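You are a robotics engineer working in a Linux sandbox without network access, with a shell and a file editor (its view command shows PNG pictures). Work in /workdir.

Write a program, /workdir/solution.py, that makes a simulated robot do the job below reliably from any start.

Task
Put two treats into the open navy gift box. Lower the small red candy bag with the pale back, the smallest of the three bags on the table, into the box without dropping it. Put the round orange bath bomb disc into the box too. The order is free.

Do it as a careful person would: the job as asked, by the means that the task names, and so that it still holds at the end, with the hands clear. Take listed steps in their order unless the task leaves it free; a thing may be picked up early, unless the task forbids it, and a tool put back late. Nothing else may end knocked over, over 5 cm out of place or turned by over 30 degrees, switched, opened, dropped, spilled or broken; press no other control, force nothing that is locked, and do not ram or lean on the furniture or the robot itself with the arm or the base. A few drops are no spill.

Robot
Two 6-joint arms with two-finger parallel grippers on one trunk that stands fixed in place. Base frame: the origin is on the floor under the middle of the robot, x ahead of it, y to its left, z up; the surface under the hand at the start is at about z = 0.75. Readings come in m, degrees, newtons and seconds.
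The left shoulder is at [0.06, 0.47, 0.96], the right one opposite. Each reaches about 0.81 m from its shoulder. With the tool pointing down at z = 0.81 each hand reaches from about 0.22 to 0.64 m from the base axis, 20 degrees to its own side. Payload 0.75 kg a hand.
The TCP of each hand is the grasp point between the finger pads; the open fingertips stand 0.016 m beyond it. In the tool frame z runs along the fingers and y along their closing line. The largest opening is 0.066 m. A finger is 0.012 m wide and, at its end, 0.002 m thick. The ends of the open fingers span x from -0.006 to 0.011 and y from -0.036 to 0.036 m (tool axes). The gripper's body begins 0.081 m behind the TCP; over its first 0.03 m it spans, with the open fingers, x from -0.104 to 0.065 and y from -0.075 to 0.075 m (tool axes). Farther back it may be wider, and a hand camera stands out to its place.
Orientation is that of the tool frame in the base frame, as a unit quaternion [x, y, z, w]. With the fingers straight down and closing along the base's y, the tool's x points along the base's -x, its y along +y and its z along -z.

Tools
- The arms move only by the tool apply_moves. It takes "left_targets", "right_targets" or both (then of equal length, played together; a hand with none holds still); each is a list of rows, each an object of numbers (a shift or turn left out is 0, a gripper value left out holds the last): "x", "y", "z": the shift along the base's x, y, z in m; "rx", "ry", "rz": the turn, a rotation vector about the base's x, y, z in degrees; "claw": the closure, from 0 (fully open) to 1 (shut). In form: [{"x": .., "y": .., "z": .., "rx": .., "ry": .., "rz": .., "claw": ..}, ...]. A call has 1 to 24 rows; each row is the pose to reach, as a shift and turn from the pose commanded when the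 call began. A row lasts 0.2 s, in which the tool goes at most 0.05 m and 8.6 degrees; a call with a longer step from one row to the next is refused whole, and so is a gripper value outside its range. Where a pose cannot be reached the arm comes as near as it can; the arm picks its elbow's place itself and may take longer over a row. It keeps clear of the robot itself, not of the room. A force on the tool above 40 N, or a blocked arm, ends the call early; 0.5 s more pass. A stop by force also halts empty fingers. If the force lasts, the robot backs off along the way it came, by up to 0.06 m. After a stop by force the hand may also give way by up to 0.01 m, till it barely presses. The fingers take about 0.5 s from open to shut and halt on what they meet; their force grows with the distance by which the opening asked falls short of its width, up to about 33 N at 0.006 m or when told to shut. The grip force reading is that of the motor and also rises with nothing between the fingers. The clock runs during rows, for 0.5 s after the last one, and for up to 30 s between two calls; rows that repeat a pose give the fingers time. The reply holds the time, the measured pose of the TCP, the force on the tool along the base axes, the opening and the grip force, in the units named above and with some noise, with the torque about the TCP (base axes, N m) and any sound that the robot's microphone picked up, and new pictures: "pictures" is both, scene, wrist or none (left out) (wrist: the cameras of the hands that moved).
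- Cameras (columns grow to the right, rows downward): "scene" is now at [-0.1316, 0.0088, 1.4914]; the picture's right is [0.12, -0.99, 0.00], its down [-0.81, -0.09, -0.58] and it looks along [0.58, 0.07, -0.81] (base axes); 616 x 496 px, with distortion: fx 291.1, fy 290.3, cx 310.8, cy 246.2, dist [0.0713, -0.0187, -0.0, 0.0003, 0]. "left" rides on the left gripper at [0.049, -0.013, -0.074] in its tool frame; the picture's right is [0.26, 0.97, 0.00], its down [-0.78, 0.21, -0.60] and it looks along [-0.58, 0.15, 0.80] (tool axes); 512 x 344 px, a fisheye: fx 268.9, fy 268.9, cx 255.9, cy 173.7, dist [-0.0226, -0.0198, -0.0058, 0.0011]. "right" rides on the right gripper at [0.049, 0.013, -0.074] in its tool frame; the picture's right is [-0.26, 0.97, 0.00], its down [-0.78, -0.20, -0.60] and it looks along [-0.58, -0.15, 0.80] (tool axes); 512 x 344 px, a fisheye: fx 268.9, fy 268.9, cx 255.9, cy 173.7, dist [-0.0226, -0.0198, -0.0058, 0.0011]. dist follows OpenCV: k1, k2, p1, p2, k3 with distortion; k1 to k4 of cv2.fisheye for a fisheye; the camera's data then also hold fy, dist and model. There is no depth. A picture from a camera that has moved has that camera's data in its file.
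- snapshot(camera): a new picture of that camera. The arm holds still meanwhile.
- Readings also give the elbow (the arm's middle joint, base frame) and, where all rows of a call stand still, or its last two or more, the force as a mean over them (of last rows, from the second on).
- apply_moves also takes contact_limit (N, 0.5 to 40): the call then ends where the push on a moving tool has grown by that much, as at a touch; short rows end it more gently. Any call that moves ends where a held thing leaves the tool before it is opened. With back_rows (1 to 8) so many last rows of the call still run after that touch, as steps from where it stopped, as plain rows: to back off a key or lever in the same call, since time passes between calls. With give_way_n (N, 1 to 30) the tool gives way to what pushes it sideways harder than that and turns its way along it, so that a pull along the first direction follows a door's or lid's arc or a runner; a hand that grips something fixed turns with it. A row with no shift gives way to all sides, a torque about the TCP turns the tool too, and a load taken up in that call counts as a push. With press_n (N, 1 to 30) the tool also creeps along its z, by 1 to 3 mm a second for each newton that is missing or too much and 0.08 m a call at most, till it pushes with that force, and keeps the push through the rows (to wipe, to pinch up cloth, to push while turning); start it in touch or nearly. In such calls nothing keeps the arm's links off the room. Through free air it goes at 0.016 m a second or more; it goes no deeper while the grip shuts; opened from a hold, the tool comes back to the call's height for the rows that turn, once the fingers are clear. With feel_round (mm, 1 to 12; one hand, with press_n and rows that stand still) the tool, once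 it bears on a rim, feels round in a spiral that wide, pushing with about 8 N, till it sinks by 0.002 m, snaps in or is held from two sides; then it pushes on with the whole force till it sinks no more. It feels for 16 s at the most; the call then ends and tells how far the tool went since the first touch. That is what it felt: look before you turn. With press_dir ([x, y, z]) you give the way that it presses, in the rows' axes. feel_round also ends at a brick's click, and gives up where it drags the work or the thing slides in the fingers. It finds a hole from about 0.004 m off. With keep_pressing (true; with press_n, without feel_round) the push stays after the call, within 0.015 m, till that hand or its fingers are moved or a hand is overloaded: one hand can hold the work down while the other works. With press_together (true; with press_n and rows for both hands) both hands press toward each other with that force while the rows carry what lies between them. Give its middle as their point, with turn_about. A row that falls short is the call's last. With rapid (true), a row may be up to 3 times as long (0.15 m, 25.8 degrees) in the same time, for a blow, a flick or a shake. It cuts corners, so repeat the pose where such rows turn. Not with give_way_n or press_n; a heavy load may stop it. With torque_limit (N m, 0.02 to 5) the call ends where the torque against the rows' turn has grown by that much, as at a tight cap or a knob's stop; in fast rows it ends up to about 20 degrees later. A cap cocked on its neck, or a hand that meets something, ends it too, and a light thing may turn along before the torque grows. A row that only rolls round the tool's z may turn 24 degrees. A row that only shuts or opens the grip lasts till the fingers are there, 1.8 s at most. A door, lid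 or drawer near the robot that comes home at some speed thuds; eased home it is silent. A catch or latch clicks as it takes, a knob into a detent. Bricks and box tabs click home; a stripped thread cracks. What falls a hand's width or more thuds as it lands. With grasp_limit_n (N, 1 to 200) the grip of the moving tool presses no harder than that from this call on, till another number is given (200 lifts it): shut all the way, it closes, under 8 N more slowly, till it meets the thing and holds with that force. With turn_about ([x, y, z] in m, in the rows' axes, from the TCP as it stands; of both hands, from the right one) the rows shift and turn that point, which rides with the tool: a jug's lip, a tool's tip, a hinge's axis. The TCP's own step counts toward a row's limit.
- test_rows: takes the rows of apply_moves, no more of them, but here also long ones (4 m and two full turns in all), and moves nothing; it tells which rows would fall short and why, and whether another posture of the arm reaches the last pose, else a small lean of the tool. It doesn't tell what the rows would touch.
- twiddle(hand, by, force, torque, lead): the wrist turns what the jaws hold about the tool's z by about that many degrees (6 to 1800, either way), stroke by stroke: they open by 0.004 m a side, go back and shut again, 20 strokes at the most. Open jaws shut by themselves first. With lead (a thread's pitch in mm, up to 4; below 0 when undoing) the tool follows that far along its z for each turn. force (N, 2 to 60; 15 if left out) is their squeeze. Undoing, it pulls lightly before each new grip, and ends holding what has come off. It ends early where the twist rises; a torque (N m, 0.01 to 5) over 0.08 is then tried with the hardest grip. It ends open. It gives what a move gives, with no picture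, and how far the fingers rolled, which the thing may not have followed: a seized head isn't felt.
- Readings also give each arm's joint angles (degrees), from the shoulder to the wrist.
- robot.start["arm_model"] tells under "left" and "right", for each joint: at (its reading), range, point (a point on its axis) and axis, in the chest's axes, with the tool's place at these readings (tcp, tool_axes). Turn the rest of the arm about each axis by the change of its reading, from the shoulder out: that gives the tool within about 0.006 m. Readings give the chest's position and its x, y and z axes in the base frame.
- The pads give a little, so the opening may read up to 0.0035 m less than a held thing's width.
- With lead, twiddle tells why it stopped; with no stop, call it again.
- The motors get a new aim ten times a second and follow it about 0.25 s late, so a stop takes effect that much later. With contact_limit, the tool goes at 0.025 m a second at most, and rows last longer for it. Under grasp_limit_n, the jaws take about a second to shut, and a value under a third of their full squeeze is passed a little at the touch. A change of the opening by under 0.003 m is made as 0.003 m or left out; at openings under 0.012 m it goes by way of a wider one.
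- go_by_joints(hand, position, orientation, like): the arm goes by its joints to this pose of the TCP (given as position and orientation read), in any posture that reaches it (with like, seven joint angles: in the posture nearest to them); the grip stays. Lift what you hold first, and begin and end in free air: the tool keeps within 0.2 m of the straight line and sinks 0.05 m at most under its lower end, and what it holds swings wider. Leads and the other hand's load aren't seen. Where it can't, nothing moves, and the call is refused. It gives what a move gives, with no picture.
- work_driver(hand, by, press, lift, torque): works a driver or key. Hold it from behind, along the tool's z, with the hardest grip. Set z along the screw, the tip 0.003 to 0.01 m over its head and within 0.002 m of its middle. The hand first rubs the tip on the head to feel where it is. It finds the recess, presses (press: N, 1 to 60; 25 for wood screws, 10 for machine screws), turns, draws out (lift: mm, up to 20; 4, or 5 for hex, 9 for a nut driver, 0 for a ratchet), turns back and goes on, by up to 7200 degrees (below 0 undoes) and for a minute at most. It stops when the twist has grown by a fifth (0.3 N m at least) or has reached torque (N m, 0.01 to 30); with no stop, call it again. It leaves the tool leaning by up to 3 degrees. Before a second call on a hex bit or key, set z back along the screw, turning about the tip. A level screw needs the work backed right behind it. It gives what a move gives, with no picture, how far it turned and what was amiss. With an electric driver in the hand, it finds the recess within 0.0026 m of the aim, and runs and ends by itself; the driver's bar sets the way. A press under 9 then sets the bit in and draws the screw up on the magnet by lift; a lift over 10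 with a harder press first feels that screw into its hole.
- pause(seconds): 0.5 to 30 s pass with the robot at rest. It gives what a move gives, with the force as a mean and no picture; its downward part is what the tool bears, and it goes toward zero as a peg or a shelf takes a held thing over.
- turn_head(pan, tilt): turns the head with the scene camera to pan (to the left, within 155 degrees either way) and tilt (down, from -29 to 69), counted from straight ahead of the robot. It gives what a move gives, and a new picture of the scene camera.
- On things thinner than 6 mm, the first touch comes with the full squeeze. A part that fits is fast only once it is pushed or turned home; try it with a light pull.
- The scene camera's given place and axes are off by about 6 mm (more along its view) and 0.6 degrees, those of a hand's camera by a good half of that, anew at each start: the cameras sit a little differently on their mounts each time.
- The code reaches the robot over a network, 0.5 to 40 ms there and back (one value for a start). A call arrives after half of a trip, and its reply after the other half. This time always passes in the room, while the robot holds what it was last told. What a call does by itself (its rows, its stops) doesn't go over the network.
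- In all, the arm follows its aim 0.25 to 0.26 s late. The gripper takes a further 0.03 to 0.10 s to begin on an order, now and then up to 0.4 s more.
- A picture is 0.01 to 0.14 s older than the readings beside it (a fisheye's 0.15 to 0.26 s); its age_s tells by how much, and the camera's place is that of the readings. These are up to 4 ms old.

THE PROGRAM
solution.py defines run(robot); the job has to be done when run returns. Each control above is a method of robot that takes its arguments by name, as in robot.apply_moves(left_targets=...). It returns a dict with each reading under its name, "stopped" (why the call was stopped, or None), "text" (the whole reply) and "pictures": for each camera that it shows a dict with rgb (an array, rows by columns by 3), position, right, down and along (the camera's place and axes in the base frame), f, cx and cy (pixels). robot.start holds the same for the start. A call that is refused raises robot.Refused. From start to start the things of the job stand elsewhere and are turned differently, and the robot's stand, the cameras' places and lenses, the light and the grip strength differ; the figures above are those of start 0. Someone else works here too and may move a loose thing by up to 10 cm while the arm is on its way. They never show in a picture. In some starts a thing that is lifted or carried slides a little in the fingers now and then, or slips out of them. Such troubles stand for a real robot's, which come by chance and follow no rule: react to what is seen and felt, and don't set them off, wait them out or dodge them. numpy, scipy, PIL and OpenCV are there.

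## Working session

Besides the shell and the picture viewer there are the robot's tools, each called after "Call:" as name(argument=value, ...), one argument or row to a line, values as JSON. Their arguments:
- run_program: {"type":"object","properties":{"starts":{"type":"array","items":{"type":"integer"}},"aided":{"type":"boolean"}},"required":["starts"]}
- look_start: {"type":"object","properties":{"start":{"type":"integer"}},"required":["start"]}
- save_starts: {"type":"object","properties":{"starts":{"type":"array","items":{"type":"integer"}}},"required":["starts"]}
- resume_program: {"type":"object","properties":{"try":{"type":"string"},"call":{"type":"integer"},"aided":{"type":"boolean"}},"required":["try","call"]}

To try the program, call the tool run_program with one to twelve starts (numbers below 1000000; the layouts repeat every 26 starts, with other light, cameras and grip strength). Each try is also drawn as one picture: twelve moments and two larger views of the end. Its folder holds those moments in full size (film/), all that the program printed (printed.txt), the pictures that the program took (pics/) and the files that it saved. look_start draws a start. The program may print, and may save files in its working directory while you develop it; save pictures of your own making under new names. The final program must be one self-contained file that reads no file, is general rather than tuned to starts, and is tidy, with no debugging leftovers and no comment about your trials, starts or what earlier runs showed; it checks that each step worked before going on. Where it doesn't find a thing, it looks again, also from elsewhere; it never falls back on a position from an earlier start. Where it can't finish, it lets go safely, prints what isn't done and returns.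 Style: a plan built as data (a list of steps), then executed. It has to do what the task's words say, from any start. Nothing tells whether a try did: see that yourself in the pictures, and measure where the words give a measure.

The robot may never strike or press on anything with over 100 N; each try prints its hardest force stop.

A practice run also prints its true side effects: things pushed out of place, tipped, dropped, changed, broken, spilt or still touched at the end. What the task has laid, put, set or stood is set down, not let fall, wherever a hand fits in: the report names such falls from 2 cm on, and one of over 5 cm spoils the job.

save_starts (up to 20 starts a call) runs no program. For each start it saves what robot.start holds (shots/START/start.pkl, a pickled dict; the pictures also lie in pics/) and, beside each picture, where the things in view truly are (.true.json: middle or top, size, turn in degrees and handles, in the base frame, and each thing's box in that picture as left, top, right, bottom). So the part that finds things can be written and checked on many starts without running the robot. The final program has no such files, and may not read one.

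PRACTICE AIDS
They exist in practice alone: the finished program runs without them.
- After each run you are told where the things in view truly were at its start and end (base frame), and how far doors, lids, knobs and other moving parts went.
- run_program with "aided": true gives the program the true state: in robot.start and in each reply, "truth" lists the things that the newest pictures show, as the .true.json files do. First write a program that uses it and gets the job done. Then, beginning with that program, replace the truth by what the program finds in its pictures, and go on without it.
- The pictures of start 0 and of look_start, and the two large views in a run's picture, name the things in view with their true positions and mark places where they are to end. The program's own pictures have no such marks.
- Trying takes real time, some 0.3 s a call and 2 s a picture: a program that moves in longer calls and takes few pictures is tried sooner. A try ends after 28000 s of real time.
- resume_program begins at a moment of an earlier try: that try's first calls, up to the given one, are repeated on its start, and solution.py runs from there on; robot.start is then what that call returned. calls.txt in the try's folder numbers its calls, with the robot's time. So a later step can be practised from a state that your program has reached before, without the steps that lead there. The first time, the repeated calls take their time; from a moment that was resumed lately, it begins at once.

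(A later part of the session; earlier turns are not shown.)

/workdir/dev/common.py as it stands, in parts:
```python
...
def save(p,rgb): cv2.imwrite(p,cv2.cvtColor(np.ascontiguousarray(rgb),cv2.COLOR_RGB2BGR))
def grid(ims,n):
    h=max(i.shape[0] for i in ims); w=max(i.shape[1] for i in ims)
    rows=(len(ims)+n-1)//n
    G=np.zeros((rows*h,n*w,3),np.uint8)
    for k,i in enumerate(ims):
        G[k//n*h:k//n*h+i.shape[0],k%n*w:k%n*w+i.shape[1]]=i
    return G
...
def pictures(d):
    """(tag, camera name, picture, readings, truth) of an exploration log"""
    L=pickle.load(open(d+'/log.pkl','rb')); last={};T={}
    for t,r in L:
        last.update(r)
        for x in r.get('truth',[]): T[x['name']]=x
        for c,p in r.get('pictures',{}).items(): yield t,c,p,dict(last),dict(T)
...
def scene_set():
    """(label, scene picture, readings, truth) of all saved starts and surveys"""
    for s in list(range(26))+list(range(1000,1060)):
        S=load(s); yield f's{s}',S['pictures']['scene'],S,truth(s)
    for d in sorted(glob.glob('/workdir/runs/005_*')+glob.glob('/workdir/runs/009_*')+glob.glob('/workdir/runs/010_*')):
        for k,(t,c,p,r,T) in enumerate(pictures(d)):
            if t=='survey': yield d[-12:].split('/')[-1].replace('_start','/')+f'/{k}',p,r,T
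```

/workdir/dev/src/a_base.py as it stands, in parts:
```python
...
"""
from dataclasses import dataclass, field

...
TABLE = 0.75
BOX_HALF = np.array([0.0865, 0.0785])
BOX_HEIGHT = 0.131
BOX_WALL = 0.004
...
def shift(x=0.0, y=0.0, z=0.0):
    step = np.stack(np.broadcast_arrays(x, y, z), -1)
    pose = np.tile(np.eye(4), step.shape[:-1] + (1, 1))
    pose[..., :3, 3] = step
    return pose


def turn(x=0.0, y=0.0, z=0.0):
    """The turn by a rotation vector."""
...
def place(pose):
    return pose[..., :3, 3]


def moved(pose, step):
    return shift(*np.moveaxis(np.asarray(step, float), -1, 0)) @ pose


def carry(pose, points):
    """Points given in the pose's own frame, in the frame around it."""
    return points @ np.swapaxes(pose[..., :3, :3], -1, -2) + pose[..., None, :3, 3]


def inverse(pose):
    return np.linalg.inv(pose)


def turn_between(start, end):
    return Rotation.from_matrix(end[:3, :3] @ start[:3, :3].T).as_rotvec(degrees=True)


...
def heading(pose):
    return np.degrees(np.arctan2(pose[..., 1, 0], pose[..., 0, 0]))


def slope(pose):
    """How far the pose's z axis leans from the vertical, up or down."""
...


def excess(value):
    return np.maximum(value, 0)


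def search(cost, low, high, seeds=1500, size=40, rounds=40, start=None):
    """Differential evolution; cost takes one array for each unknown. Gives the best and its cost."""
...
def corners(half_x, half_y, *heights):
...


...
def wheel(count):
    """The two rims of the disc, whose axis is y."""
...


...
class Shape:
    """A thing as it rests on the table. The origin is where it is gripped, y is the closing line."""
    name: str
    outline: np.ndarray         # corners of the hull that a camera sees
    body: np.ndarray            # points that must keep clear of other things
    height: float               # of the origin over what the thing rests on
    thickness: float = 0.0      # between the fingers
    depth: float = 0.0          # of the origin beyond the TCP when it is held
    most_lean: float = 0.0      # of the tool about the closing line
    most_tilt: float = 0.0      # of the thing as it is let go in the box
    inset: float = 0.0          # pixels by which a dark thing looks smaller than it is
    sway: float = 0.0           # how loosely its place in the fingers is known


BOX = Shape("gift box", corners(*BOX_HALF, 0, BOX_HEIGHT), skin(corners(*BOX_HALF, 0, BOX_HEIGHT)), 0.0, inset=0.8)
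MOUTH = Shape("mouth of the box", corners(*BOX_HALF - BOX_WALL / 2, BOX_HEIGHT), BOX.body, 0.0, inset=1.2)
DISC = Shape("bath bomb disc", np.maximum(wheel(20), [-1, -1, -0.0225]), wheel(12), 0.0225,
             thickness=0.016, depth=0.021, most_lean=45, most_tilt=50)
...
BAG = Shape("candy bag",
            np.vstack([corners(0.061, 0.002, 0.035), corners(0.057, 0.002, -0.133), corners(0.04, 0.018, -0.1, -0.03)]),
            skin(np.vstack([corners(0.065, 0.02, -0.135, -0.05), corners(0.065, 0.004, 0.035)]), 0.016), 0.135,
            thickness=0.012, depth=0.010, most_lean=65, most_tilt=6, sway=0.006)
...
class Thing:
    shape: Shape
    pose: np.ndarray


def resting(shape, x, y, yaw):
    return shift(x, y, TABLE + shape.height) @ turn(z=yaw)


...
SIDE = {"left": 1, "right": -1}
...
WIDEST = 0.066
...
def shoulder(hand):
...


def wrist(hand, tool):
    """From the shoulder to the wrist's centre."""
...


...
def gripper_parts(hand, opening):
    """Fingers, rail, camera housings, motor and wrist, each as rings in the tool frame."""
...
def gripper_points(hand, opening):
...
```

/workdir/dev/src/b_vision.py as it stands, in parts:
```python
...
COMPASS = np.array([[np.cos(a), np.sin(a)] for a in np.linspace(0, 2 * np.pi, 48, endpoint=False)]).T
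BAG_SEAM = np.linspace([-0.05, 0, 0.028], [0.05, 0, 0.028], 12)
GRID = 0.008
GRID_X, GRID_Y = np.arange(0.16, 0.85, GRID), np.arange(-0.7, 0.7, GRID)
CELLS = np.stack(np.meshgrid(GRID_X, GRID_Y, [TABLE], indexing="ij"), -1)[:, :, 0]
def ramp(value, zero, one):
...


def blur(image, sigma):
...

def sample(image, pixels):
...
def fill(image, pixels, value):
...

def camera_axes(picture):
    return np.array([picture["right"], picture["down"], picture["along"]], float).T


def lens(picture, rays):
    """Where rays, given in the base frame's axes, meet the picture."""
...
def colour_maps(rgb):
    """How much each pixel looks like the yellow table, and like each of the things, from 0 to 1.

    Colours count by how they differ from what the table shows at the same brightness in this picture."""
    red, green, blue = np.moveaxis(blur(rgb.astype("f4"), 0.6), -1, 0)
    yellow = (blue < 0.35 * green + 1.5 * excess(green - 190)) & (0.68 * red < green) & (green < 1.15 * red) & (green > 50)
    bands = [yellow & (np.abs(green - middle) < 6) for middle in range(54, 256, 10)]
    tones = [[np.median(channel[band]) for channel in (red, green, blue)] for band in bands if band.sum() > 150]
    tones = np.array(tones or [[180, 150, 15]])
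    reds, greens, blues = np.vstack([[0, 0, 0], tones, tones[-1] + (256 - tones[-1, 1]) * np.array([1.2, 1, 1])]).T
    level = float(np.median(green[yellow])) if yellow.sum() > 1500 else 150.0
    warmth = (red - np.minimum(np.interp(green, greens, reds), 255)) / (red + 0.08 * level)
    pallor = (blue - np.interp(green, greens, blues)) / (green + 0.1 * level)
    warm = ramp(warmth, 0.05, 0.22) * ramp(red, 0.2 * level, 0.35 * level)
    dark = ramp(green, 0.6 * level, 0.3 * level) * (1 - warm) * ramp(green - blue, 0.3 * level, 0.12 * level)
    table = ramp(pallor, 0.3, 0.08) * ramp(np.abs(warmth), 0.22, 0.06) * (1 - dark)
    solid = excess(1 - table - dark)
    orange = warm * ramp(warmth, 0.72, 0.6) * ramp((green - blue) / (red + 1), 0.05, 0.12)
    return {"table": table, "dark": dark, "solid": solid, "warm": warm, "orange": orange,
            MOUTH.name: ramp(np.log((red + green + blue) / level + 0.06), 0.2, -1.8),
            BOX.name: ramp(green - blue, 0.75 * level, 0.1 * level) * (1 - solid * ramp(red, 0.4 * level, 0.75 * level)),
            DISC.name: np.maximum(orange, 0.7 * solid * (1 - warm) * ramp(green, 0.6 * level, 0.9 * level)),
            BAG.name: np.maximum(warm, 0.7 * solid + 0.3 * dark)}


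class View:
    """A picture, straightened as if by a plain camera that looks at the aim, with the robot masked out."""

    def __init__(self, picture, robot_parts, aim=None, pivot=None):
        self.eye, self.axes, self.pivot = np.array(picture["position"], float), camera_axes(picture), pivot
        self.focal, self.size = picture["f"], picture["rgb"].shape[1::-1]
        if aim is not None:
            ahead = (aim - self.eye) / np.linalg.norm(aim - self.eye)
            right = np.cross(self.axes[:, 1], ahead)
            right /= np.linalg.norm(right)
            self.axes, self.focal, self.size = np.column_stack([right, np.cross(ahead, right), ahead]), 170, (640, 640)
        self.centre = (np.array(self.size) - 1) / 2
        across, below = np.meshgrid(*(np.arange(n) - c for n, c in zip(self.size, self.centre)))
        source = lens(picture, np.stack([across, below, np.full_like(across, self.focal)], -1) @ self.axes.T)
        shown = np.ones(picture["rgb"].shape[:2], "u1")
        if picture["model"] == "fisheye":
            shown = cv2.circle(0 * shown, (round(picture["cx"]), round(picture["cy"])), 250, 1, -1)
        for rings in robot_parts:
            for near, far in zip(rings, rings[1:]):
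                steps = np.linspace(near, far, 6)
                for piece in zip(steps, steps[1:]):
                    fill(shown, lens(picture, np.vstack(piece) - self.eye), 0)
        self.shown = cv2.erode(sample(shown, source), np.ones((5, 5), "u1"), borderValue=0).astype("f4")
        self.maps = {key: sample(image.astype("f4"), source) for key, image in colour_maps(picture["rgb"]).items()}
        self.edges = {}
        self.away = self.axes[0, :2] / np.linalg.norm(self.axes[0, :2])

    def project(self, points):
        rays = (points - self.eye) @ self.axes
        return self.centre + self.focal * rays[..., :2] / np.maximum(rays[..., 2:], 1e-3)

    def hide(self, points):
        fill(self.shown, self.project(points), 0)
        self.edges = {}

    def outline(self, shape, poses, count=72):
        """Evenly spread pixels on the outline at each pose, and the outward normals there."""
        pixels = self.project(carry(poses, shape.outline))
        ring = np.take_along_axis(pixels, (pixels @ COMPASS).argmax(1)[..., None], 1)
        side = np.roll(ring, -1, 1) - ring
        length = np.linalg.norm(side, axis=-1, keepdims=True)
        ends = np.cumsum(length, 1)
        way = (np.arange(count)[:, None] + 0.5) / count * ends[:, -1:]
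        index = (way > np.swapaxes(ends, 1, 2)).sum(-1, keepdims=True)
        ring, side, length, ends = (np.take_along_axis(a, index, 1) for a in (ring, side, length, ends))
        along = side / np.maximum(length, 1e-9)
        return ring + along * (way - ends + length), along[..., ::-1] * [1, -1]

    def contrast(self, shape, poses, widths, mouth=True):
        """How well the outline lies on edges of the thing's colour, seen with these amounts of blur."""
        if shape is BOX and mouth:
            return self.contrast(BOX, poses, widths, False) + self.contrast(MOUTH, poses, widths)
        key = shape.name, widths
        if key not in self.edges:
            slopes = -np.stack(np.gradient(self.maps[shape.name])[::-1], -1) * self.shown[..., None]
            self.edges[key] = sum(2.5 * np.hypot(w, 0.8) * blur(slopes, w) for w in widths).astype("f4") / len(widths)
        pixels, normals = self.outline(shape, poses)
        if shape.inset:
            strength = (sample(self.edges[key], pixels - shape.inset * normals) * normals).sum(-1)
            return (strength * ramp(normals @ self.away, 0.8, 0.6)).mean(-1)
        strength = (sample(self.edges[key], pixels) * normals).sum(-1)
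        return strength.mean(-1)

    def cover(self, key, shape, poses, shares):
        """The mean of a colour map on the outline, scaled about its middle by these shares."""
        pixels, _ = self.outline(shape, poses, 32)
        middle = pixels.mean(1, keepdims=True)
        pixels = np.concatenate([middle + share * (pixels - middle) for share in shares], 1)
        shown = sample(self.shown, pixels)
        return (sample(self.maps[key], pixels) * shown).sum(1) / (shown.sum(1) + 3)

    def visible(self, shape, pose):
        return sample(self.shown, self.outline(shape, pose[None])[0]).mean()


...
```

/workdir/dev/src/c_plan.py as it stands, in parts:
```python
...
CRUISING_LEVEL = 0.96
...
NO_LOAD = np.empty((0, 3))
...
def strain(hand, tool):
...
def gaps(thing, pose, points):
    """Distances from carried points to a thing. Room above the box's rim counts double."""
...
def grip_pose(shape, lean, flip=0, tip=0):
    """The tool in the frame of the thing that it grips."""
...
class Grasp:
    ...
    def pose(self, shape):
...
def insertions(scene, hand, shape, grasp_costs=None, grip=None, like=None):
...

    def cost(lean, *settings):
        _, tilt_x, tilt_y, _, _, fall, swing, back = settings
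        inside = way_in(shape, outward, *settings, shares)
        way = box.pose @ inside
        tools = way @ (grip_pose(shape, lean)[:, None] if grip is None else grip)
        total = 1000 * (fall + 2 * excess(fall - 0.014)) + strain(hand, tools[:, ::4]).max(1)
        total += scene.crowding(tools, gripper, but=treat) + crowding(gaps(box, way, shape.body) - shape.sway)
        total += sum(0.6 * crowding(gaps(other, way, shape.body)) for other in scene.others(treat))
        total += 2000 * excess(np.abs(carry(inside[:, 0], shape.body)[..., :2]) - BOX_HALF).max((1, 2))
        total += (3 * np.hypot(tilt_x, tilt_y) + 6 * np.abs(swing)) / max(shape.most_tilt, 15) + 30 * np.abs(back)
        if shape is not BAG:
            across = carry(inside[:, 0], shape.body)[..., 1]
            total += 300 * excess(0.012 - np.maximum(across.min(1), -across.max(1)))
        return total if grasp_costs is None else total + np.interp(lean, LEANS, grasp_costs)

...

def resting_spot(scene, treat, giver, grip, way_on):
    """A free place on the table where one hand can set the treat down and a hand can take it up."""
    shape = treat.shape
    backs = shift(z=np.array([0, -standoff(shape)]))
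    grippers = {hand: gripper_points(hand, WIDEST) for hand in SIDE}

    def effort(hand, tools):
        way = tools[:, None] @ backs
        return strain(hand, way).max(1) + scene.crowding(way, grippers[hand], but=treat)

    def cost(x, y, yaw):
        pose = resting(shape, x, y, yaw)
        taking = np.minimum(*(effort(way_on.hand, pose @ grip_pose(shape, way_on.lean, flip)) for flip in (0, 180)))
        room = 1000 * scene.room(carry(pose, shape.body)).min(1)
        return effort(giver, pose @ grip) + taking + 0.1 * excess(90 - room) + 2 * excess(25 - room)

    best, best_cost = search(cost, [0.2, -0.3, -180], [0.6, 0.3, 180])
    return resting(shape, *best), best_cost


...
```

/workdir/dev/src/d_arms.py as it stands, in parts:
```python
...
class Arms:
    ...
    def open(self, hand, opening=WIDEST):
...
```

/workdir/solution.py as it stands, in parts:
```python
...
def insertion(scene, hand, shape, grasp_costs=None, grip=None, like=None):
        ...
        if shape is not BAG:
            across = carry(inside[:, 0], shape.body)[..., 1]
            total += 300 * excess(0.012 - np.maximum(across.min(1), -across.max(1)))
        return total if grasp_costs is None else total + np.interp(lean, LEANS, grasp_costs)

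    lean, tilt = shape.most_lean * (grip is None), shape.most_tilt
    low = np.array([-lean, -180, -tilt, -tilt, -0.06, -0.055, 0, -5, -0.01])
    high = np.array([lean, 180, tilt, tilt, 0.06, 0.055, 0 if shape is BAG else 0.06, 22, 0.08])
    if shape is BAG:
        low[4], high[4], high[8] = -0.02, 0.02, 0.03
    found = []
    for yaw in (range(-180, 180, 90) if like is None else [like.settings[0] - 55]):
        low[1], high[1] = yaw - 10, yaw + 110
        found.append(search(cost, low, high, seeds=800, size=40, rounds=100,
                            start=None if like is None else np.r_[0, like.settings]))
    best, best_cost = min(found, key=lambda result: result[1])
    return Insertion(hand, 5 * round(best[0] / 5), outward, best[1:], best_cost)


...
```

```bash
cd /workdir/dev; python3 - <<'EOF'
s=open('src/b_vision.py').read()
a=s.index('class View')
s=s[:a]+'''class View:
    """A picture, straightened as if by a plain camera, with the robot masked out."""

    def __init__(self, picture, robot_parts, tool=None):
        self.eye, self.axes, self.tool = np.array(picture["position"], float), camera_axes(picture), tool
        self.focal, self.size = picture["f"], picture["rgb"].shape[1::-1]
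        shown = np.ones(picture["rgb"].shape[:2], "u1")
        if picture["model"] == "fisheye":
            self.focal, self.size = 190, (540, 400)
            shown = cv2.circle(0 * shown, (round(picture["cx"]), round(picture["cy"])), 250, 1, -1)
        self.centre = (np.array(self.size) - 1) / 2
        across, below = np.meshgrid(*(np.arange(n) - c for n, c in zip(self.size, self.centre)))
        source = lens(picture, np.stack([across, below, np.full_like(across, self.focal)], -1) @ self.axes.T)
        for rings in robot_parts:
            for near, far in zip(rings, rings[1:]):
                steps = np.linspace(near, far, 6)
                for piece in zip(steps, steps[1:]):
                    fill(shown, lens(picture, np.vstack(piece) - self.eye), 0)
        self.shown = cv2.erode(sample(shown, source), np.ones((5, 5), "u1"), borderValue=0).astype("f4")
        self.maps = {key: sample(image.astype("f4"), source) for key, image in colour_maps(picture["rgb"]).items()}
        self.edges = {}

    def project(self, points):
        rays = (points - self.eye) @ self.axes
        return self.centre + self.focal * rays[..., :2] / np.maximum(rays[..., 2:], 1e-3)

    def without(self, *bodies):
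        """The same view with these bodies, each given by its corners, masked out too."""
        hidden = np.zeros_like(self.shown)
        for points in bodies:
            fill(hidden, self.project(points), 1)
        view = copy.copy(self)
        view.shown, view.edges = self.shown * (1 - cv2.dilate(hidden, np.ones((5, 5), "u1"))), {}
        return view

    def table_top(self):
        """The cells that show bare table, and those that lie within the table's edges."""
        bare = (sample(blur(self.maps["table"], 1), self.project(CELLS)) > 0.5).astype("u1")
        bare = cv2.morphologyEx(bare, cv2.MORPH_OPEN, np.ones((3, 3), "u1"))
        within = np.zeros_like(bare)
        if bare.any():
            fill(within, cv2.findNonZero(bare), 1)
        return bare, within

    def outline(self, shape, poses, count=72):
        """Evenly spread pixels on the outline at each pose, and the outward normals there."""
        pixels = self.project(carry(poses, shape.outline))
        ring = np.take_along_axis(pixels, (pixels @ COMPASS).argmax(1)[..., None], 1)
        side = np.roll(ring, -1, 1) - ring
        length = np.linalg.norm(side, axis=-1, keepdims=True)
        ends = np.cumsum(length, 1)
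        way = (np.arange(count)[:, None] + 0.5) / count * ends[:, -1:]
        index = (way > np.swapaxes(ends, 1, 2)).sum(-1, keepdims=True)
        ring, side, length, ends = (np.take_along_axis(a, index, 1) for a in (ring, side, length, ends))
        along = side / np.maximum(length, 1e-9)
        return ring + along * (way - ends + length), along[..., ::-1] * [1, -1]

    def edge_strength(self, key, pixels, normals, widths):
        if (key, widths) not in self.edges:
            slopes = -np.stack(np.gradient(self.maps[key])[::-1], -1) * self.shown[..., None]
            self.edges[key, widths] = np.mean([2.5 * np.hypot(w, 0.8) * blur(slopes, w) for w in widths], 0, "f4")
        return (sample(self.edges[key, widths], pixels) * normals).sum(-1)

    def contrast(self, shape, poses, widths):
        """How well the outline lies on edges of the thing's colour, seen with these amounts of blur."""
        if shape is not BOX:
            return self.edge_strength(shape.name, *self.outline(shape, poses), widths).mean(-1)
        # The far side is left out, as dark things may stand behind it. What is dark looks a pixel too small.
        away = np.diff(self.project(place(poses).mean(0) + [[0, 0, BOX_HEIGHT], [0.01, 0, BOX_HEIGHT]]), axis=0)[0]
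        total = 0
        for part, inset in ((BOX, 0.8), (MOUTH, 1.2)):
            pixels, normals = self.outline(part, poses)
            strength = self.edge_strength(part.name, pixels - inset * normals, normals, widths)
            total += (strength * ramp(normals @ away / np.linalg.norm(away), 0.8, 0.6)).mean(-1)
        return total

    def cover(self, key, shape, poses, shares=(0.2, 0.5, 0.8)):
        """The mean of a colour map on the outline, scaled about its middle by these shares."""
        pixels, _ = self.outline(shape, poses, 32)
        middle = pixels.mean(1, keepdims=True)
        pixels = np.concatenate([middle + share * (pixels - middle) for share in shares], 1)
        shown = sample(self.shown, pixels)
        return (sample(self.maps[key], pixels) * shown).sum(1) / (shown.sum(1) + 3)


def merit(view, shape, poses):
    """How much the picture looks like the shape at these poses; about 1 for a clear sight."""
    def cover(key, *shares):
        return view.cover(key, shape, poses, shares)

    contrast = view.contrast(shape, poses, (0.8, 2.0))
    if shape is BOX:
        return 1.5 * contrast - excess(0.7 - cover("dark", 0.6, 0.85))
    if shape.name == BAG.name:
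        seam = sample(view.maps["warm"], view.project(carry(poses, BAG_SEAM))).mean(-1)
        return contrast + 0.4 * (seam + cover("warm", 0.93) + cover("solid", 0.2, 0.5, 0.8) + cover("table", 1.2, 1.4) - 2)
    return contrast + 0.5 * np.sqrt(cover("orange", 0.2, 0.5, 0.8)) - cover("solid", 1.6, 2.1, 2.6) - cover("warm", 1.6, 2.1)


def fit_resting(view, shape, spot, reach, yaws=(30, 90, 150)):
    """The best fit of the shape resting near the spot, as (merit, thing)."""
    room = np.array([reach, reach, 40])
    fits = [search(lambda *pose: -merit(view, shape, resting(shape, *pose)), [*spot[:2], yaw] - room,
                   [*spot[:2], yaw] + room, seeds=int(max(300, 3e5 * reach ** 2)), size=20, rounds=30,
                   start=[*spot[:2], yaw]) for yaw in yaws]
    best, cost = min(fits, key=lambda fit: fit[1])
    return -cost, Thing(shape, resting(shape, *best))


def candidates(view, shape, count=4):
    """Places on the table where the shape may rest, as (merit, thing). Those far from the robot count less."""
    size = float(np.ptp(shape.outline, axis=0).max())
    middles = view.project(CELLS + [0, 0, shape.height + shape.outline[:, 2].mean()])
    likely = (view.table_top()[1] > 0) & (sample(blur(view.maps[shape.name] * view.shown, 1.5), middles) > 0.2)
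    likely &= np.hypot(CELLS[..., 0] - 0.06, np.abs(CELLS[..., 1]) - 0.47) < 0.76
    stride = 1 if size < 0.1 else 2
    cells, found = CELLS[::stride, ::stride][likely[::stride, ::stride]], []
    if not len(cells):
        return found
    remote = 1.5 * excess(np.hypot(*cells.T[:2]) - 0.7)
    promise = np.max([merit(view, shape, resting(shape, *cells.T[:2], yaw))
                      for yaw in np.arange(0, 180, 45 / stride ** 2)], 0) - remote
    while len(found) < count and promise.max() > -1:
        best = promise.argmax()
        fit, thing = fit_resting(view, shape, cells[best], 0.012 + 0.12 * size)
        found.append((fit - remote[best], thing))
        promise[np.linalg.norm(cells - cells[best], axis=-1) < 0.4 * size] = -1
    return found


@dataclass
class Fit:
    pose: np.ndarray            # for a thing that stands upright, its lean being the hand's error
    leaning: np.ndarray         # as it shows in the picture
    contrast: float


def adjust(view, thing, pivot, spread, widths=((6.0, 12.0), (1.5, 4.0))):
    """The pose nearby that fits the picture best.

    The spread tells how far off it may be: along the thing's x, y and z, in yaw, and in lean about x and y at the pivot."""
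    spread = np.array(spread, float)
    hinge = moved(thing.pose, pivot - place(thing.pose))

    def upright(x, y, z, yaw):
        return thing.pose @ shift(x, y, z) @ turn(z=yaw)

    def leaning(*change):
        return hinge @ turn(*change[4:]) @ inverse(hinge) @ upright(*change[:4])

    def cost(*change):
        return 0.01 * ((np.array(change).T / spread) ** 2).sum(-1) - view.contrast(thing.shape, leaning(*change), blurs)

    best, room = np.zeros(6), 3 * spread
    for blurs in widths:
        best, _ = search(cost, best - room, best + room, seeds=800, rounds=50, start=best)
        room = room / 2
    return Fit(upright(*best[:4]), leaning(*best), view.contrast(thing.shape, leaning(*best)[None], blurs)[0])


class Scene:
    """What stands on the table: the box, the treats, and how high anything else may be."""

    def __init__(self, view, box, treats):
        self.box, self.treats = box, treats
        bare, within = view.table_top()
        self.clearing = GRID * cv2.distanceTransform(np.pad(bare[1:-1, 1:-1], 1), cv2.DIST_L2, 5)
        rest = view.without(*(treat.hull() for treat in treats.values()))
        taken = cv2.morphologyEx((1 - rest.maps["table"]) * rest.shown, cv2.MORPH_OPEN, np.ones((3, 3), "u1"))
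        layers = [sample(taken, view.project(CELLS + [0, 0, z])) > 0.6 for z in np.arange(0.005, 0.2, 0.01)]
        self.heights = cv2.dilate((0.01 * np.cumprod(layers, 0).sum(0) * within).astype("f4"), np.ones((3, 3), "u1"))
        self.clear_round_box()

    def clear_round_box(self):
        self.heights[(np.abs(carry(inverse(self.box.pose), CELLS)[..., :2]) < BOX_HALF + 0.02).all(-1)] = 0

    def holds(self, thing):
        return bool((np.abs(place(inverse(self.box.pose) @ thing.pose)[:2]) < BOX_HALF).all())

    def move_box(self, pose):
        """Puts the box, with what is in it, at a new pose."""
        for treat in self.treats.values():
            if self.holds(treat):
                treat.pose = pose @ inverse(self.box.pose) @ treat.pose
        self.box.pose = pose
        self.clear_round_box()

    def others(self, treat):
        return [other for other in self.treats.values() if other is not treat]

    def room(self, points):
        """How far each point is from the end of the bare table."""
        return self.clearing[cell_of(points)]

    def crowding(self, poses, points, but):
        """The cost of carrying these points through each candidate's poses."""
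        rough = carry(poses, points[::3])
        sunk = (TABLE + self.heights[cell_of(rough)] - rough[..., 2]).max((1, 2))
        return 1000 * np.clip(sunk, 0, 0.05) + sum(crowding(gaps(thing, poses, points))
                                                   for thing in [self.box] + self.others(but))
'''
s=s.replace('''def camera_axes''','''def cell_of(points):
    return tuple(np.clip(np.round((points[..., axis] - lines[0]) / GRID).astype(int), 0, len(lines) - 1)
                 for axis, lines in enumerate((GRID_X, GRID_Y)))


def camera_axes''')
open('src/b_vision.py','w').write(s)
s=open('src/a_base.py').read()
s=s.replace("    inset: float = 0.0          # pixels by which a dark thing looks smaller than it is\n","").replace(", inset=0.8)",")").replace(", inset=1.2)",")")
s=s.replace("from dataclasses import dataclass, field","import copy\nfrom collections import Counter\nfrom dataclasses import dataclass")
s=s.replace('''    shape: Shape
    pose: np.ndarray
''','''    shape: Shape
    pose: np.ndarray

    def hull(self):
        return carry(self.pose, self.shape.outline)
''')
s=s.replace("np.maximum(wheel(20), [-1, -1, -0.0225]), wheel(12)","0.98 * np.maximum(wheel(20), [-1, -1, -0.023]), wheel(12)")
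s=s.replace('''def turn_between(''','''def distance(start, end):
    return np.linalg.norm(place(end) - place(start), axis=-1)


def turn_between(''')
s+='''

def widened(rings, margin):
    rings = np.array(rings, float).reshape(-1, 4, 3)
    return rings + margin * np.sign(rings - rings.mean(1, keepdims=True))


def limb(start, end, half):
    """A bar between two joints, as two rings."""
    axes = np.linalg.svd((end - start)[None])[2]
    return np.array([corners(half, half, 0)[:, :2] @ axes[1:] + point for point in (start, end)])
'''
open('src/a_base.py','w').write(s)

s=open('src/c_plan.py').read()
s=s.replace('''        if shape is not BAG:
            across = carry(inside[:, 0], shape.body)[..., 1]
            total += 300 * excess(0.012 - np.maximum(across.min(1), -across.max(1)))
''','''        if shape is BAG:
            total += 400 * excess(0.03 - band_gap(carry(inside[:, 0], shape.body)[..., 1]))
        else:
            across = carry(inside[:, 0], shape.body)[..., 1]
            total += 300 * excess(0.012 - np.maximum(across.min(1), -across.max(1)))
''')
s=s.replace('''    def cost(lean, *settings):
''','''    lying = [place(inverse(box.pose) @ other.pose)[1] for other in scene.others(treat) if scene.holds(other)]

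    def band_gap(across):
        """The least room that is left across the box, to the long walls and to what lies inside."""
        low, high = across.min(1), across.max(1)
        return np.min([BOX_HALF[1] + low, BOX_HALF[1] - high]
                      + [np.maximum(low - middle, middle - high) - 0.015 for middle in lying], 0)

    def cost(lean, *settings):
''')
s=s.replace('''def resting_spot(''','''def lookout(view, hand, box, near, load=NO_LOAD):
    """A pose close to the given one from which the hand's camera, as it sees in this view, shows the box's rim best."""
    ends = carry(box.pose, MOUTH.outline)
    rim = np.linspace(ends, np.roll(ends, -1, 0), 12, axis=1)
    outward = rim.mean(1) - ends.mean(0)
    outward /= np.linalg.norm(outward, axis=1, keepdims=True)
    telling = outward[:, :2] ** 2 * (outward[:, :1] < 0.7)
    points = np.vstack([gripper_points(hand, WIDEST)[::4], load])
    clear = cv2.erode(view.shown, np.ones((25, 25), "u1"), borderValue=0)

    def poses(x, y, z, tilt):
        return shift(x, y, z) @ near @ turn(y=tilt)

    def cost(*change):
        tools = poses(*change)
        seen = sample(clear, view.project(carry(view.tool @ inverse(tools), rim.reshape(-1, 3))))
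        known = np.sqrt(seen.reshape(len(tools), 4, -1).mean(-1) @ telling).sum(-1)
        return (strain(hand, tools) - 60 * known + 150 * distance(near, tools) + 0.2 * np.abs(change[-1])
                + 3000 * excess(CRUISING_LEVEL - carry(tools, points)[..., 2].min(-1)))

    return poses(*search(cost, [-0.12, -0.12, 0, -30], [0.12, 0.12, 0.18, 30])[0])


def resting_spot(''')
open('src/c_plan.py','w').write(s)
EOF
cat > t_held.py <<'EOF'
import sys,time,glob,re
from common import truth,scene_set,save,grid,pictures
exec(''.join(open('src/'+f).read() for f in('a_base.py','b_vision.py','c_plan.py')))
np.set_printoptions(precision=3,suppress=True,linewidth=200)
NAMES={DISC.name:'bath bomb disc',BAG.name:'candy bag',BOX.name:'navy gift box'}
def tool_of(r,h):
    T=shift(*r[h+'_position']); T[:3,:3]=Rotation.from_quat(r[h+'_orientation']).as_matrix(); return T
def parts(r):
    P=[]
    for h in SIDE:
        T=tool_of(r,h); e=np.array(r[h+'_elbow']); P+=[carry(T,widened(p,.01)) for p in gripper_parts(h,r[h+'_grip_width'])]+[limb(shoulder(h),e,.05),limb(e,shoulder(h)+wrist(h,T),.05)]
    return P
def own(r,h): return [carry(tool_of(r,h),widened(p,.0005)) for p in gripper_parts(h,r[h+'_grip_width'])[:3]]
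def draw(v,p,things,sc=3,half=45,g=1):
    a,b=np.meshgrid(*(np.arange(n)-c for n,c in zip(v.size,v.centre)))
    im=sample(p['rgb'],lens(p,np.stack([a,b,np.full_like(a,v.focal)],-1)@v.axes.T)); im=(255*(im/255)**g*(.6+.4*v.shown[...,None])).astype('u1')
    c=v.outline(things[0][0].shape,things[0][0].pose[None])[0][0].mean(0) if half<200 else v.centre
    n=int(2*half*sc); M=np.array([[sc,0,n/2-sc*c[0]],[0,sc,n/2-sc*c[1]]]); im=cv2.warpAffine(im,M,(n,n),flags=cv2.INTER_CUBIC)
    for t,col in things:
        q=v.outline(t.shape,t.pose[None],200)[0][0]*sc+M[:,2]; cv2.polylines(im,[np.round(np.clip(q,-5000,5000)*16).astype('i4')],True,col,1,cv2.LINE_AA,4)
    return im
def true_thing(T,shape):
    t=T[NAMES[shape.name]]
    return shift(*t['centre'])@shift(z=.05*(shape is BAG))@turn(z=t['yaw']) if shape is not BOX else resting(BOX,*t['centre'][:2],t['yaw'])
if __name__=='__main__':
  ims=[]
  for d in sorted(glob.glob('/workdir/runs/009_*')+glob.glob('/workdir/runs/010_*')):
    for k,(t,c,p,r,T) in enumerate(pictures(d)):
        sh=DISC if 'bath' in t else BAG; lab=d.split('start')[1]
        if t=='survey':
            v=View(p,parts(r)); b=T['navy gift box']; box=fit_resting(v,BOX,b['centre'],.04,[102])[1]
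        if c!='scene':
            h=c
            if t.startswith('down'):
                tool=tool_of(r,h); lean=np.degrees(np.arctan2(*(inverse(true_thing(T,sh))@tool)[[0,2],2]*[-1,-1])); g=min((grip_pose(sh,l) for l in(lean,-lean)),key=lambda g:slope(tool@inverse(g)))
            if t.startswith('entry1') and sh is DISC:
                v=View(p,own(r,h)); tool=tool_of(r,h); P=tool@inverse(g); o=[]
                for e in (0,.008):
                    f=adjust(v,Thing(sh,shift(z=e)@P),place(tool),[.005,.0015,.005,1,1,.1]); o.append(place(inverse(P)@f.leaning)*1000)
                print(lab,'disc',*np.round(o).astype(int),f'{f.contrast:.2f}',end=' | '); ims.append((0,draw(v,p,[(Thing(sh,f.leaning),(255,0,255))],1.2,100)))
        elif t.startswith('entry1'):
            v=View(p,parts(r)); tool=tool_of(r,h); P=tool@inverse(g)
            vb=v.without(carry(P,sh.outline*1.15)); m,b2=fit_resting(vb,BOX,place(box.pose),.12,[heading(box.pose)]); print('box',(1000*(place(b2.pose)-place(box.pose))[:2]).round(),round(heading(b2.pose)-heading(box.pose)),f'{m:.2f}',end=' ')
            if sh is DISC: print(); continue
            f=adjust(v,Thing(sh,P),place(tool),[.013,.013,.005,4,3,9],((3.,6.),(.8,2.))); cen=carry(f.leaning,np.array([[0,0,-.05]]))[0]
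            e=1000*(cen-place(box.pose)-T['candy bag']['centre']+[*T['navy gift box']['centre'][:2],.75])
            print(lab,'bag rel err',e.round(),'tilt',round(slope(f.leaning)),T['candy bag']['tilt'],'yaw',round((heading(f.leaning)-T['candy bag']['yaw']+90)%180-90),f'{f.contrast:.2f}')
            ims.append((1,draw(v,p,[(Thing(sh,f.leaning),(255,0,255)),(b2,(0,255,0))],1.6,75)))
  ims.sort(key=lambda x:x[0]); save('g0.png',grid([i for _,i in ims],5))
EOF
python3 t_held.py
```

```text
2 disc [0 1 2] [0 2 3] 0.43 | box [ 0. -1.] 0 0.95 
box [-1. -1.] 0 0.91 2 bag rel err [-8. -3.  1.] tilt 10 12 yaw -2 0.31
5 disc [ 1 -2  2] [ 1 -1  3] 0.42 | box [-1. -0.] 0 0.80 
box [-11. -18.] -15 0.67 5 bag rel err [3. 0. 1.] tilt 14 16 yaw -3 0.44
0 disc [-3  1  8] [-3  0  8] 0.42 | box [-1. -0.] 0 0.76 
box [31. -9.] -14 0.64 0 bag rel err [37. 11.  6.] tilt 4 7 yaw 0 0.27
10 disc [ 0  2 -6] [ 0  2 -5] 0.39 | box [0. 0.] 0 1.03 
box [-1. -0.] 0 1.04 10 bag rel err [-13.  -2.   5.] tilt 10 8 yaw -1 0.27
13 disc [8 0 1] [7 0 3] 0.31 | box [-0. -0.] 0 1.11 
box [-1.  1.] 0 0.95 13 bag rel err [-17.   2.   5.] tilt 5 4 yaw -2 0.31
17 disc [12  4  0] [12  3  1] 0.30 | box [-1.  0.] 0 1.24 
box [-1. -2.] -1 0.89 17 bag rel err [-3. -7. -1.] tilt 4 3 yaw -2 0.37
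18 disc [0 1 7] [0 1 8] 0.43 | box [-1.  1.] 1 0.93 
box [-1.  0.] 0 0.96 18 bag rel err [-4.  6. 26.] tilt 19 22 yaw -2 0.14
22 disc [0 3 4] [0 3 4] 0.47 | box [-1.  0.] 0 1.25 
box [-0. -0.] 0 1.26 22 bag rel err [-24.  -7.   8.] tilt 1 30 yaw -3 0.02
23 disc [-5  2  1] [-5  2  1] 0.43 | box [ 0. -0.] 0 0.93 
box [-1. -0.] 0 1.02 23 bag rel err [-14.  -0.   3.] tilt 5 2 yaw -2 0.34
9 disc [ 3  2 -3] [ 3  3 -1] 0.42 | box [-0. -0.] 0 1.14 
box [-1.  0.] -1 0.91 9 bag rel err [-18.   1.   1.] tilt 3 9 yaw -2 0.22
```

View /workdir/dev/g0.png

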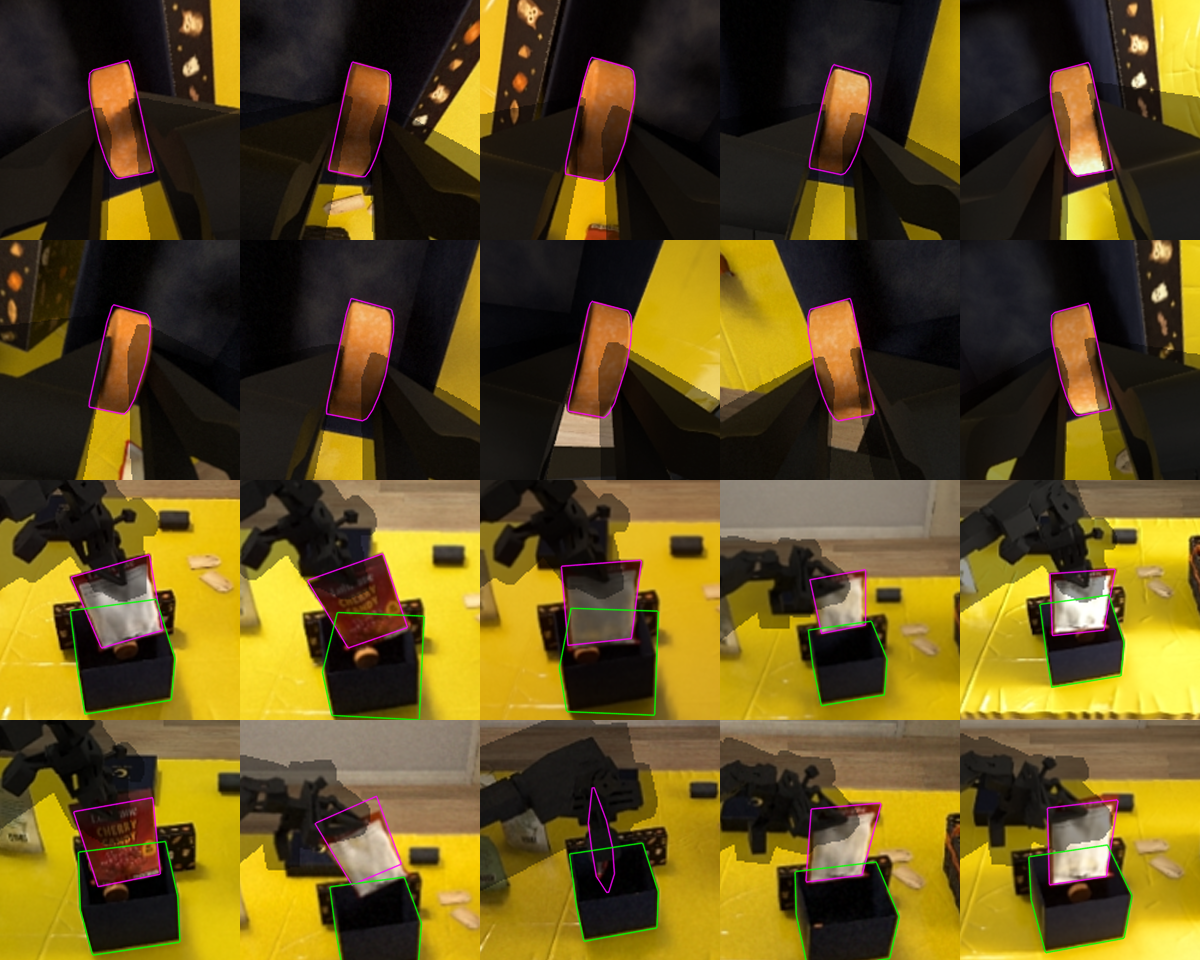

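```bash
cd /workdir/dev; cat > t_box.py <<'EOF'
from t_held import *
import t_held,pickle
D=[]
for d in sorted(glob.glob('/workdir/runs/009_*')+glob.glob('/workdir/runs/010_*')):
    for k,(t,c,p,r,T) in enumerate(pictures(d)):
        if c=='scene' and (t in('survey',) or t.startswith('entry0')): D.append((d[-2:]+t[:8]+str(k),p,r,T))
D+=[x for x in scene_set() if x[0][0]=='s' or x[0][:3]=='005']
R=[];ims=[]
for lab,p,r,T in D[int(sys.argv[1])::2]:
    v=View(p,parts(r)); P=true_thing(T,BOX); B=true_thing(T,BAG)
    if sample(v.shown,v.outline(BOX,P[None])[0]).mean()<.7: continue
    if distance(B,shift(z=.2)@P)<.15: v=v.without(carry(B,BAG.outline*1.15))
    x,y=place(P)[:2]; yaw=heading(P); f=lambda *q:-merit(v,BOX,resting(BOX,*q))
    b,c=search(f,[x-.04,y-.035,yaw-4],[x+.04,y+.035,yaw+4],300,20,22)
    alt=[search(f,[x-.05,y-.05,yaw+lo],[x+.05,y+.05,yaw+hi],300,20,22)[1] for lo,hi in((-45,-9),(9,45),(80,100))]
    R.append([-c,1000*(b[0]-x),1000*(b[1]-y),b[2]-yaw,min(alt[:2])-c,alt[2]-c])
    if R[-1][4]<.08 or R[-1][5]<.03: print(lab,np.round(R[-1],2),end=' | ')
R=np.array(R); print('\n',len(R),R.mean(0),R.std(0)[1:4],R.min(0))
EOF
python3 - <<'EOF'
s=open('src/b_vision.py').read()
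s=s.replace('''return 1.5 * contrast - excess(0.7 - cover("dark", 0.6, 0.85))''','''return 1.5 * contrast - excess(0.7 - cover("dark", 0.6, 0.85)) - 3 * cover("table", 0.92)''')
s=s.replace("ramp(green - blue, 0.75 * level, 0.1 * level)","ramp(green - blue, 0.55 * level, 0.08 * level)")
open('src/b_vision.py','w').write(s)
EOF
python3 t_box.py 0 > /tmp/a.txt & python3 t_box.py 1 > /tmp/b.txt; wait; cat /tmp/a.txt /tmp/b.txt | tr -s ' '
```

```text
23entry0 c28 [ 0.85 1.87 -3.64 -3.3 0.12 0.02] | 
 71 [ 0.958 5.149 1.955 -0.04 0.318 0.198] [9.477 6.761 0.929] [ 0.596 -14.707 -14.868 -3.303 0.12 0.022]
18survey39 [ 0.42 -5.98 -0.8 -2.48 0.42 -0.21] | 23entry0 b12 [ 0.71 2.84 -3.15 -2.34 0.15 -0.01] | 23survey34 [ 0.58 5.16 -3.22 -2.32 0.08 -0.04] | s7 [ 0.78 10.37 5.13 -1.91 0.07 -0.07] | s23 [ 0.45 -0.12 -1.04 -2.09 0.14 -0.04] | s1011 [ 0.43 16.61 -10.7 -1.05 0.14 -0.07] | s1021 [ 0.89 3.95 0.9 -0.75 0.15 0.03] | s1037 [ 0.8 -14.91 -11.39 -0.78 0.31 -0.08] | s1057 [ 0.92 13.67 -7.69 0.13 0.36 0.02] | 
 74 [ 0.931 6.002 1.764 -0.272 0.308 0.163] [9.994 7.007 0.971] [ 0.418 -19.089 -11.933 -3.234 0.073 -0.207]
```

```bash
cd /workdir/dev; cat > /tmp/tb.py <<'EOF'
import sys; sys.path.insert(0,'/workdir/dev')
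from t_held import *
D=[]
for d in ['009_start5','010_start0','010_start23','010_start9']:
    for k,(t,c,p,r,T) in enumerate(pictures('/workdir/runs/'+d)):
        if c=='scene' and (t in('survey',) and k in(3,18,30) or t.startswith('entry0')): D.append((d[-2:]+t[:8]+str(k),p,r,T))
D+=[x for x in scene_set() if x[0] in('s7','s23','s1011','s1021','s1037','s1057','s1056','s1018','005/8/3','s20','s17','s22','s1010','s5','s0')]
V=[]
for lab,p,r,T in D:
    v=View(p,parts(r)); P=true_thing(T,BOX); B=true_thing(T,BAG)
    if distance(B,shift(z=.2)@P)<.15: v=v.without(carry(B,BAG.outline*1.15))
    rgb=blur(p['rgb'].astype('f4'),.6); a,b=np.meshgrid(*(np.arange(n)-c for n,c in zip(v.size,v.centre))); rgb=sample(rgb,lens(p,np.stack([a,b,np.full_like(a,v.focal)],-1)@v.axes.T))
    V.append((lab,v,P,rgb,np.median(rgb[...,1][v.maps['table']>.9])))
def trial(hi,lo,w,share,bright):
    R=[]
    for lab,v,P,rgb,level in V:
        v.maps[BOX.name]=(ramp(rgb[...,1]-rgb[...,2],hi*level,lo*level)*(1-v.maps['solid']*ramp(rgb[...,0],.4*level,.75*level))).astype('f4'); v.edges={}
        v.maps['pen']=(v.maps['table']*ramp(rgb[...,1],bright*level-.15*level,bright*level)).astype('f4')
        def f(*q):
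            Q=resting(BOX,*q); return -(1.5*v.contrast(BOX,Q,(.8,2.))-excess(.7-v.cover('dark',BOX,Q,(.6,.85)))-w*v.cover('pen',BOX,Q,(share,)))
        x,y=place(P)[:2]; yaw=heading(P)
        b,c=search(f,[x-.04,y-.035,yaw-4],[x+.04,y+.035,yaw+4],200,16,20)
        alt=[search(f,[x-.05,y-.05,yaw+lo],[x+.05,y+.05,yaw+hi],200,16,20)[1] for lo,hi in((-30,-9),(9,30),(82,98))]
        R.append([min(alt[:2])-c,alt[2]-c])
    R=np.array(R); return np.sort(R[:,0])[:4],np.sort(R[:,1])[:4],[V[i][0] for i in R.argmin(0)]
L=[(.75,.1,0,.92,0),(.75,.1,3,.88,0),(.75,.1,3,.92,.55),(.65,.15,2,.88,.5),(.65,.25,3,.88,.5),(.55,.25,0,.9,.5),(.55,.25,3,.88,.5),(.75,.3,4,.85,.4)]
for q in L[int(sys.argv[1])::2]: print(q,*trial(*q))
EOF
python3 /tmp/tb.py 0 > /tmp/a.txt & python3 /tmp/tb.py 1 > /tmp/b.txt; wait; cat /tmp/a.txt /tmp/b.txt
```

```text
(0.75, 0.1, 0, 0.92, 0) [-0.071  0.073  0.075  0.081] [0.026 0.032 0.051 0.063] ['t0entry0 c40', 's17']
(0.75, 0.1, 3, 0.92, 0.55) [-0.046  0.096  0.097  0.112] [0.031 0.033 0.061 0.08 ] ['t0entry0 c40', 's17']
(0.65, 0.25, 3, 0.88, 0.5) [-0.068  0.01   0.019  0.039] [0.025 0.038 0.052 0.066] ['t0entry0 c40', 's17']
(0.55, 0.25, 3, 0.88, 0.5) [-0.082  0.011  0.017  0.033] [0.039 0.044 0.055 0.075] ['t0entry0 c40', 's17']
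(0.75, 0.1, 3, 0.88, 0) [0.086 0.107 0.109 0.118] [0.029 0.039 0.053 0.06 ] ['s1011', 's17']
(0.65, 0.15, 2, 0.88, 0.5) [-0.069  0.071  0.072  0.086] [0.036 0.038 0.065 0.073] ['t0entry0 c40', 's17']
(0.55, 0.25, 0, 0.9, 0.5) [-0.112 -0.016  0.002  0.003] [0.017 0.038 0.044 0.049] ['t0entry0 c40', 's0']
(0.75, 0.3, 4, 0.85, 0.4) [0.005 0.061 0.069 0.076] [-0.     0.031  0.043  0.053] ['t0entry0 c40', 's17']
```

```bash
cd /workdir/dev; python3 - <<'EOF'
s=open('src/b_vision.py').read()
s=s.replace('''3 * cover("table", 0.92)''','''3 * cover("table", 0.88)''')
s=s.replace("ramp(green - blue, 0.55 * level, 0.08 * level)","ramp(green - blue, 0.75 * level, 0.1 * level)")
s=s.replace("((BOX, 0.8), (MOUTH, 1.2))","((BOX, 1.0), (MOUTH, 0.9))")
open('src/b_vision.py','w').write(s)
s=open('src/a_base.py').read()
s=s.replace("corners(*BOX_HALF - BOX_WALL / 2, BOX_HEIGHT)","corners(*BOX_HALF - BOX_WALL, BOX_HEIGHT)")
s=s.replace("corners(0.061, 0.002, 0.035), corners(0.057, 0.002, -0.133)","corners(0.061, 0.002, 0.032), corners(0.057, 0.002, -0.134)")
open('src/a_base.py','w').write(s)
EOF
python3 t_box.py 0 > /tmp/a.txt & python3 t_box.py 1 > /tmp/b.txt; wait; cat /tmp/a.txt /tmp/b.txt | tr -s ' '; python3 t_held.py | grep bag
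```

```text
s18 [ 0.7 -11.02 -1.47 -0.45 0.22 -0.02] | 005/1/3 [ 0.71 -3.95 -2.63 0.99 0.08 0.16] | 
 71 [0.928 2. 2.325 0.288 0.261 0.171] [9.172 6.785 1.001] [ 0.569 -15.927 -14.891 -3.065 0.076 -0.025]
t0survey46 [ 0.51 2.87 -2.56 0.93 0.06 0.16] | 23survey34 [ 0.65 -1.57 -2.97 -1.19 0.08 0.09] | s1 [ 0.69 -1.62 -6.62 0.04 0.07 0.22] | s17 [ 1.03 12.76 14.78 0.76 0.38 0.02] | 
 74 [0.908 2.676 1.83 0.019 0.254 0.16 ] [9.168 6.857 0.955] [ 0.482 -21.265 -13.498 -2.557 0.056 0.021]
box [-1. -0.] 0 0.88 2 bag rel err [-5. -2.  1.] tilt 10 12 yaw -3 0.30
box [-2.  2.] 1 0.57 5 bag rel err [5. 1. 2.] tilt 14 16 yaw -3 0.44
box [-2. -0.] 0 0.64 0 bag rel err [-7.  2.  6.] tilt 4 7 yaw 0 0.27
box [-0.  0.] 0 0.96 10 bag rel err [-14.  -1.   6.] tilt 10 8 yaw -1 0.27
box [-0.  2.] 0 0.91 13 bag rel err [-16.   1.   6.] tilt 5 4 yaw -2 0.31
box [-1. -3.] -1 0.86 17 bag rel err [-1. -7. -1.] tilt 3 3 yaw -2 0.36
box [-1. -0.] 0 0.95 18 bag rel err [-3.  6. 27.] tilt 18 22 yaw -1 0.13
box [0. 0.] 0 1.22 22 bag rel err [-22.  -7.   8.] tilt 1 30 yaw -3 0.02
box [-0. -1.] -1 0.91 23 bag rel err [-12.   1.   4.] tilt 5 2 yaw -2 0.33
box [ 0. -0.] 0 0.78 9 bag rel err [-19.   4.   2.] tilt 3 9 yaw -2 0.21
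```

```bash
cd /workdir/dev; cat > /tmp/v4.py <<'EOF'
import sys; sys.path.insert(0,'/workdir/dev')
from t_held import *
ims=[]
for d in ['010_start13','010_start9','010_start10','010_start23']:
    for k,(t,c,p,r,T) in enumerate(pictures('/workdir/runs/'+d)):
        if t=='survey': v=View(p,parts(r)); b=T['navy gift box']; box=fit_resting(v,BOX,b['centre'],.04,[102])[1]
        if c!='scene' and t.startswith('down candy'):
            h=c; tool=tool_of(r,h); lean=np.degrees(np.arctan2(*(inverse(true_thing(T,BAG))@tool)[[0,2],2]*[-1,-1])); g=min((grip_pose(BAG,l) for l in(lean,-lean)),key=lambda g:slope(tool@inverse(g)))
        if c=='scene' and t.startswith('entry1 candy'):
            v=View(p,parts(r)); tool=tool_of(r,h); P=tool@inverse(g)
            f=adjust(v,Thing(BAG,P),place(tool),[.013,.013,.005,4,3,9],((3.,6.),(.8,2.)))
            tr=moved(true_thing(T,BAG),place(box.pose)-place(true_thing(T,BOX)))
            print(d,'foot true',T['candy bag']['foot_top_z'],'fit',carry(f.leaning,BAG.outline)[:,2].min().round(3),'pred',carry(P,BAG.outline)[:,2].min().round(3),'lean',(turn_between(turn(z=heading(f.leaning)),f.leaning)).round())
            ims.append(draw(v,p,[(Thing(BAG,f.leaning),(255,0,255)),(Thing(BAG,tr),(0,255,0))],4,42,.6))
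            q=dict(p); M=colour_maps(p['rgb']); q['rgb']=(255*np.stack([M[BAG.name]]*3,-1)).astype('u1'); ims.append(draw(v,q,[(Thing(BAG,f.leaning),(255,0,255))],4,42))
            break
save('g0.png',grid(ims,4))
EOF
python3 /tmp/v4.py
```

```text
010_start13 foot true [0.894, 1.074] fit 0.901 pred 0.902 lean [ 5.  1. -0.]
010_start9 foot true [0.889, 1.066] fit 0.894 pred 0.893 lean [1. 3. 0.]
010_start10 foot true [0.898, 1.077] fit 0.907 pred 0.907 lean [ -2. -10.   0.]
010_start23 foot true [0.893, 1.068] fit 0.897 pred 0.9 lean [ 5. -1. -0.]
```

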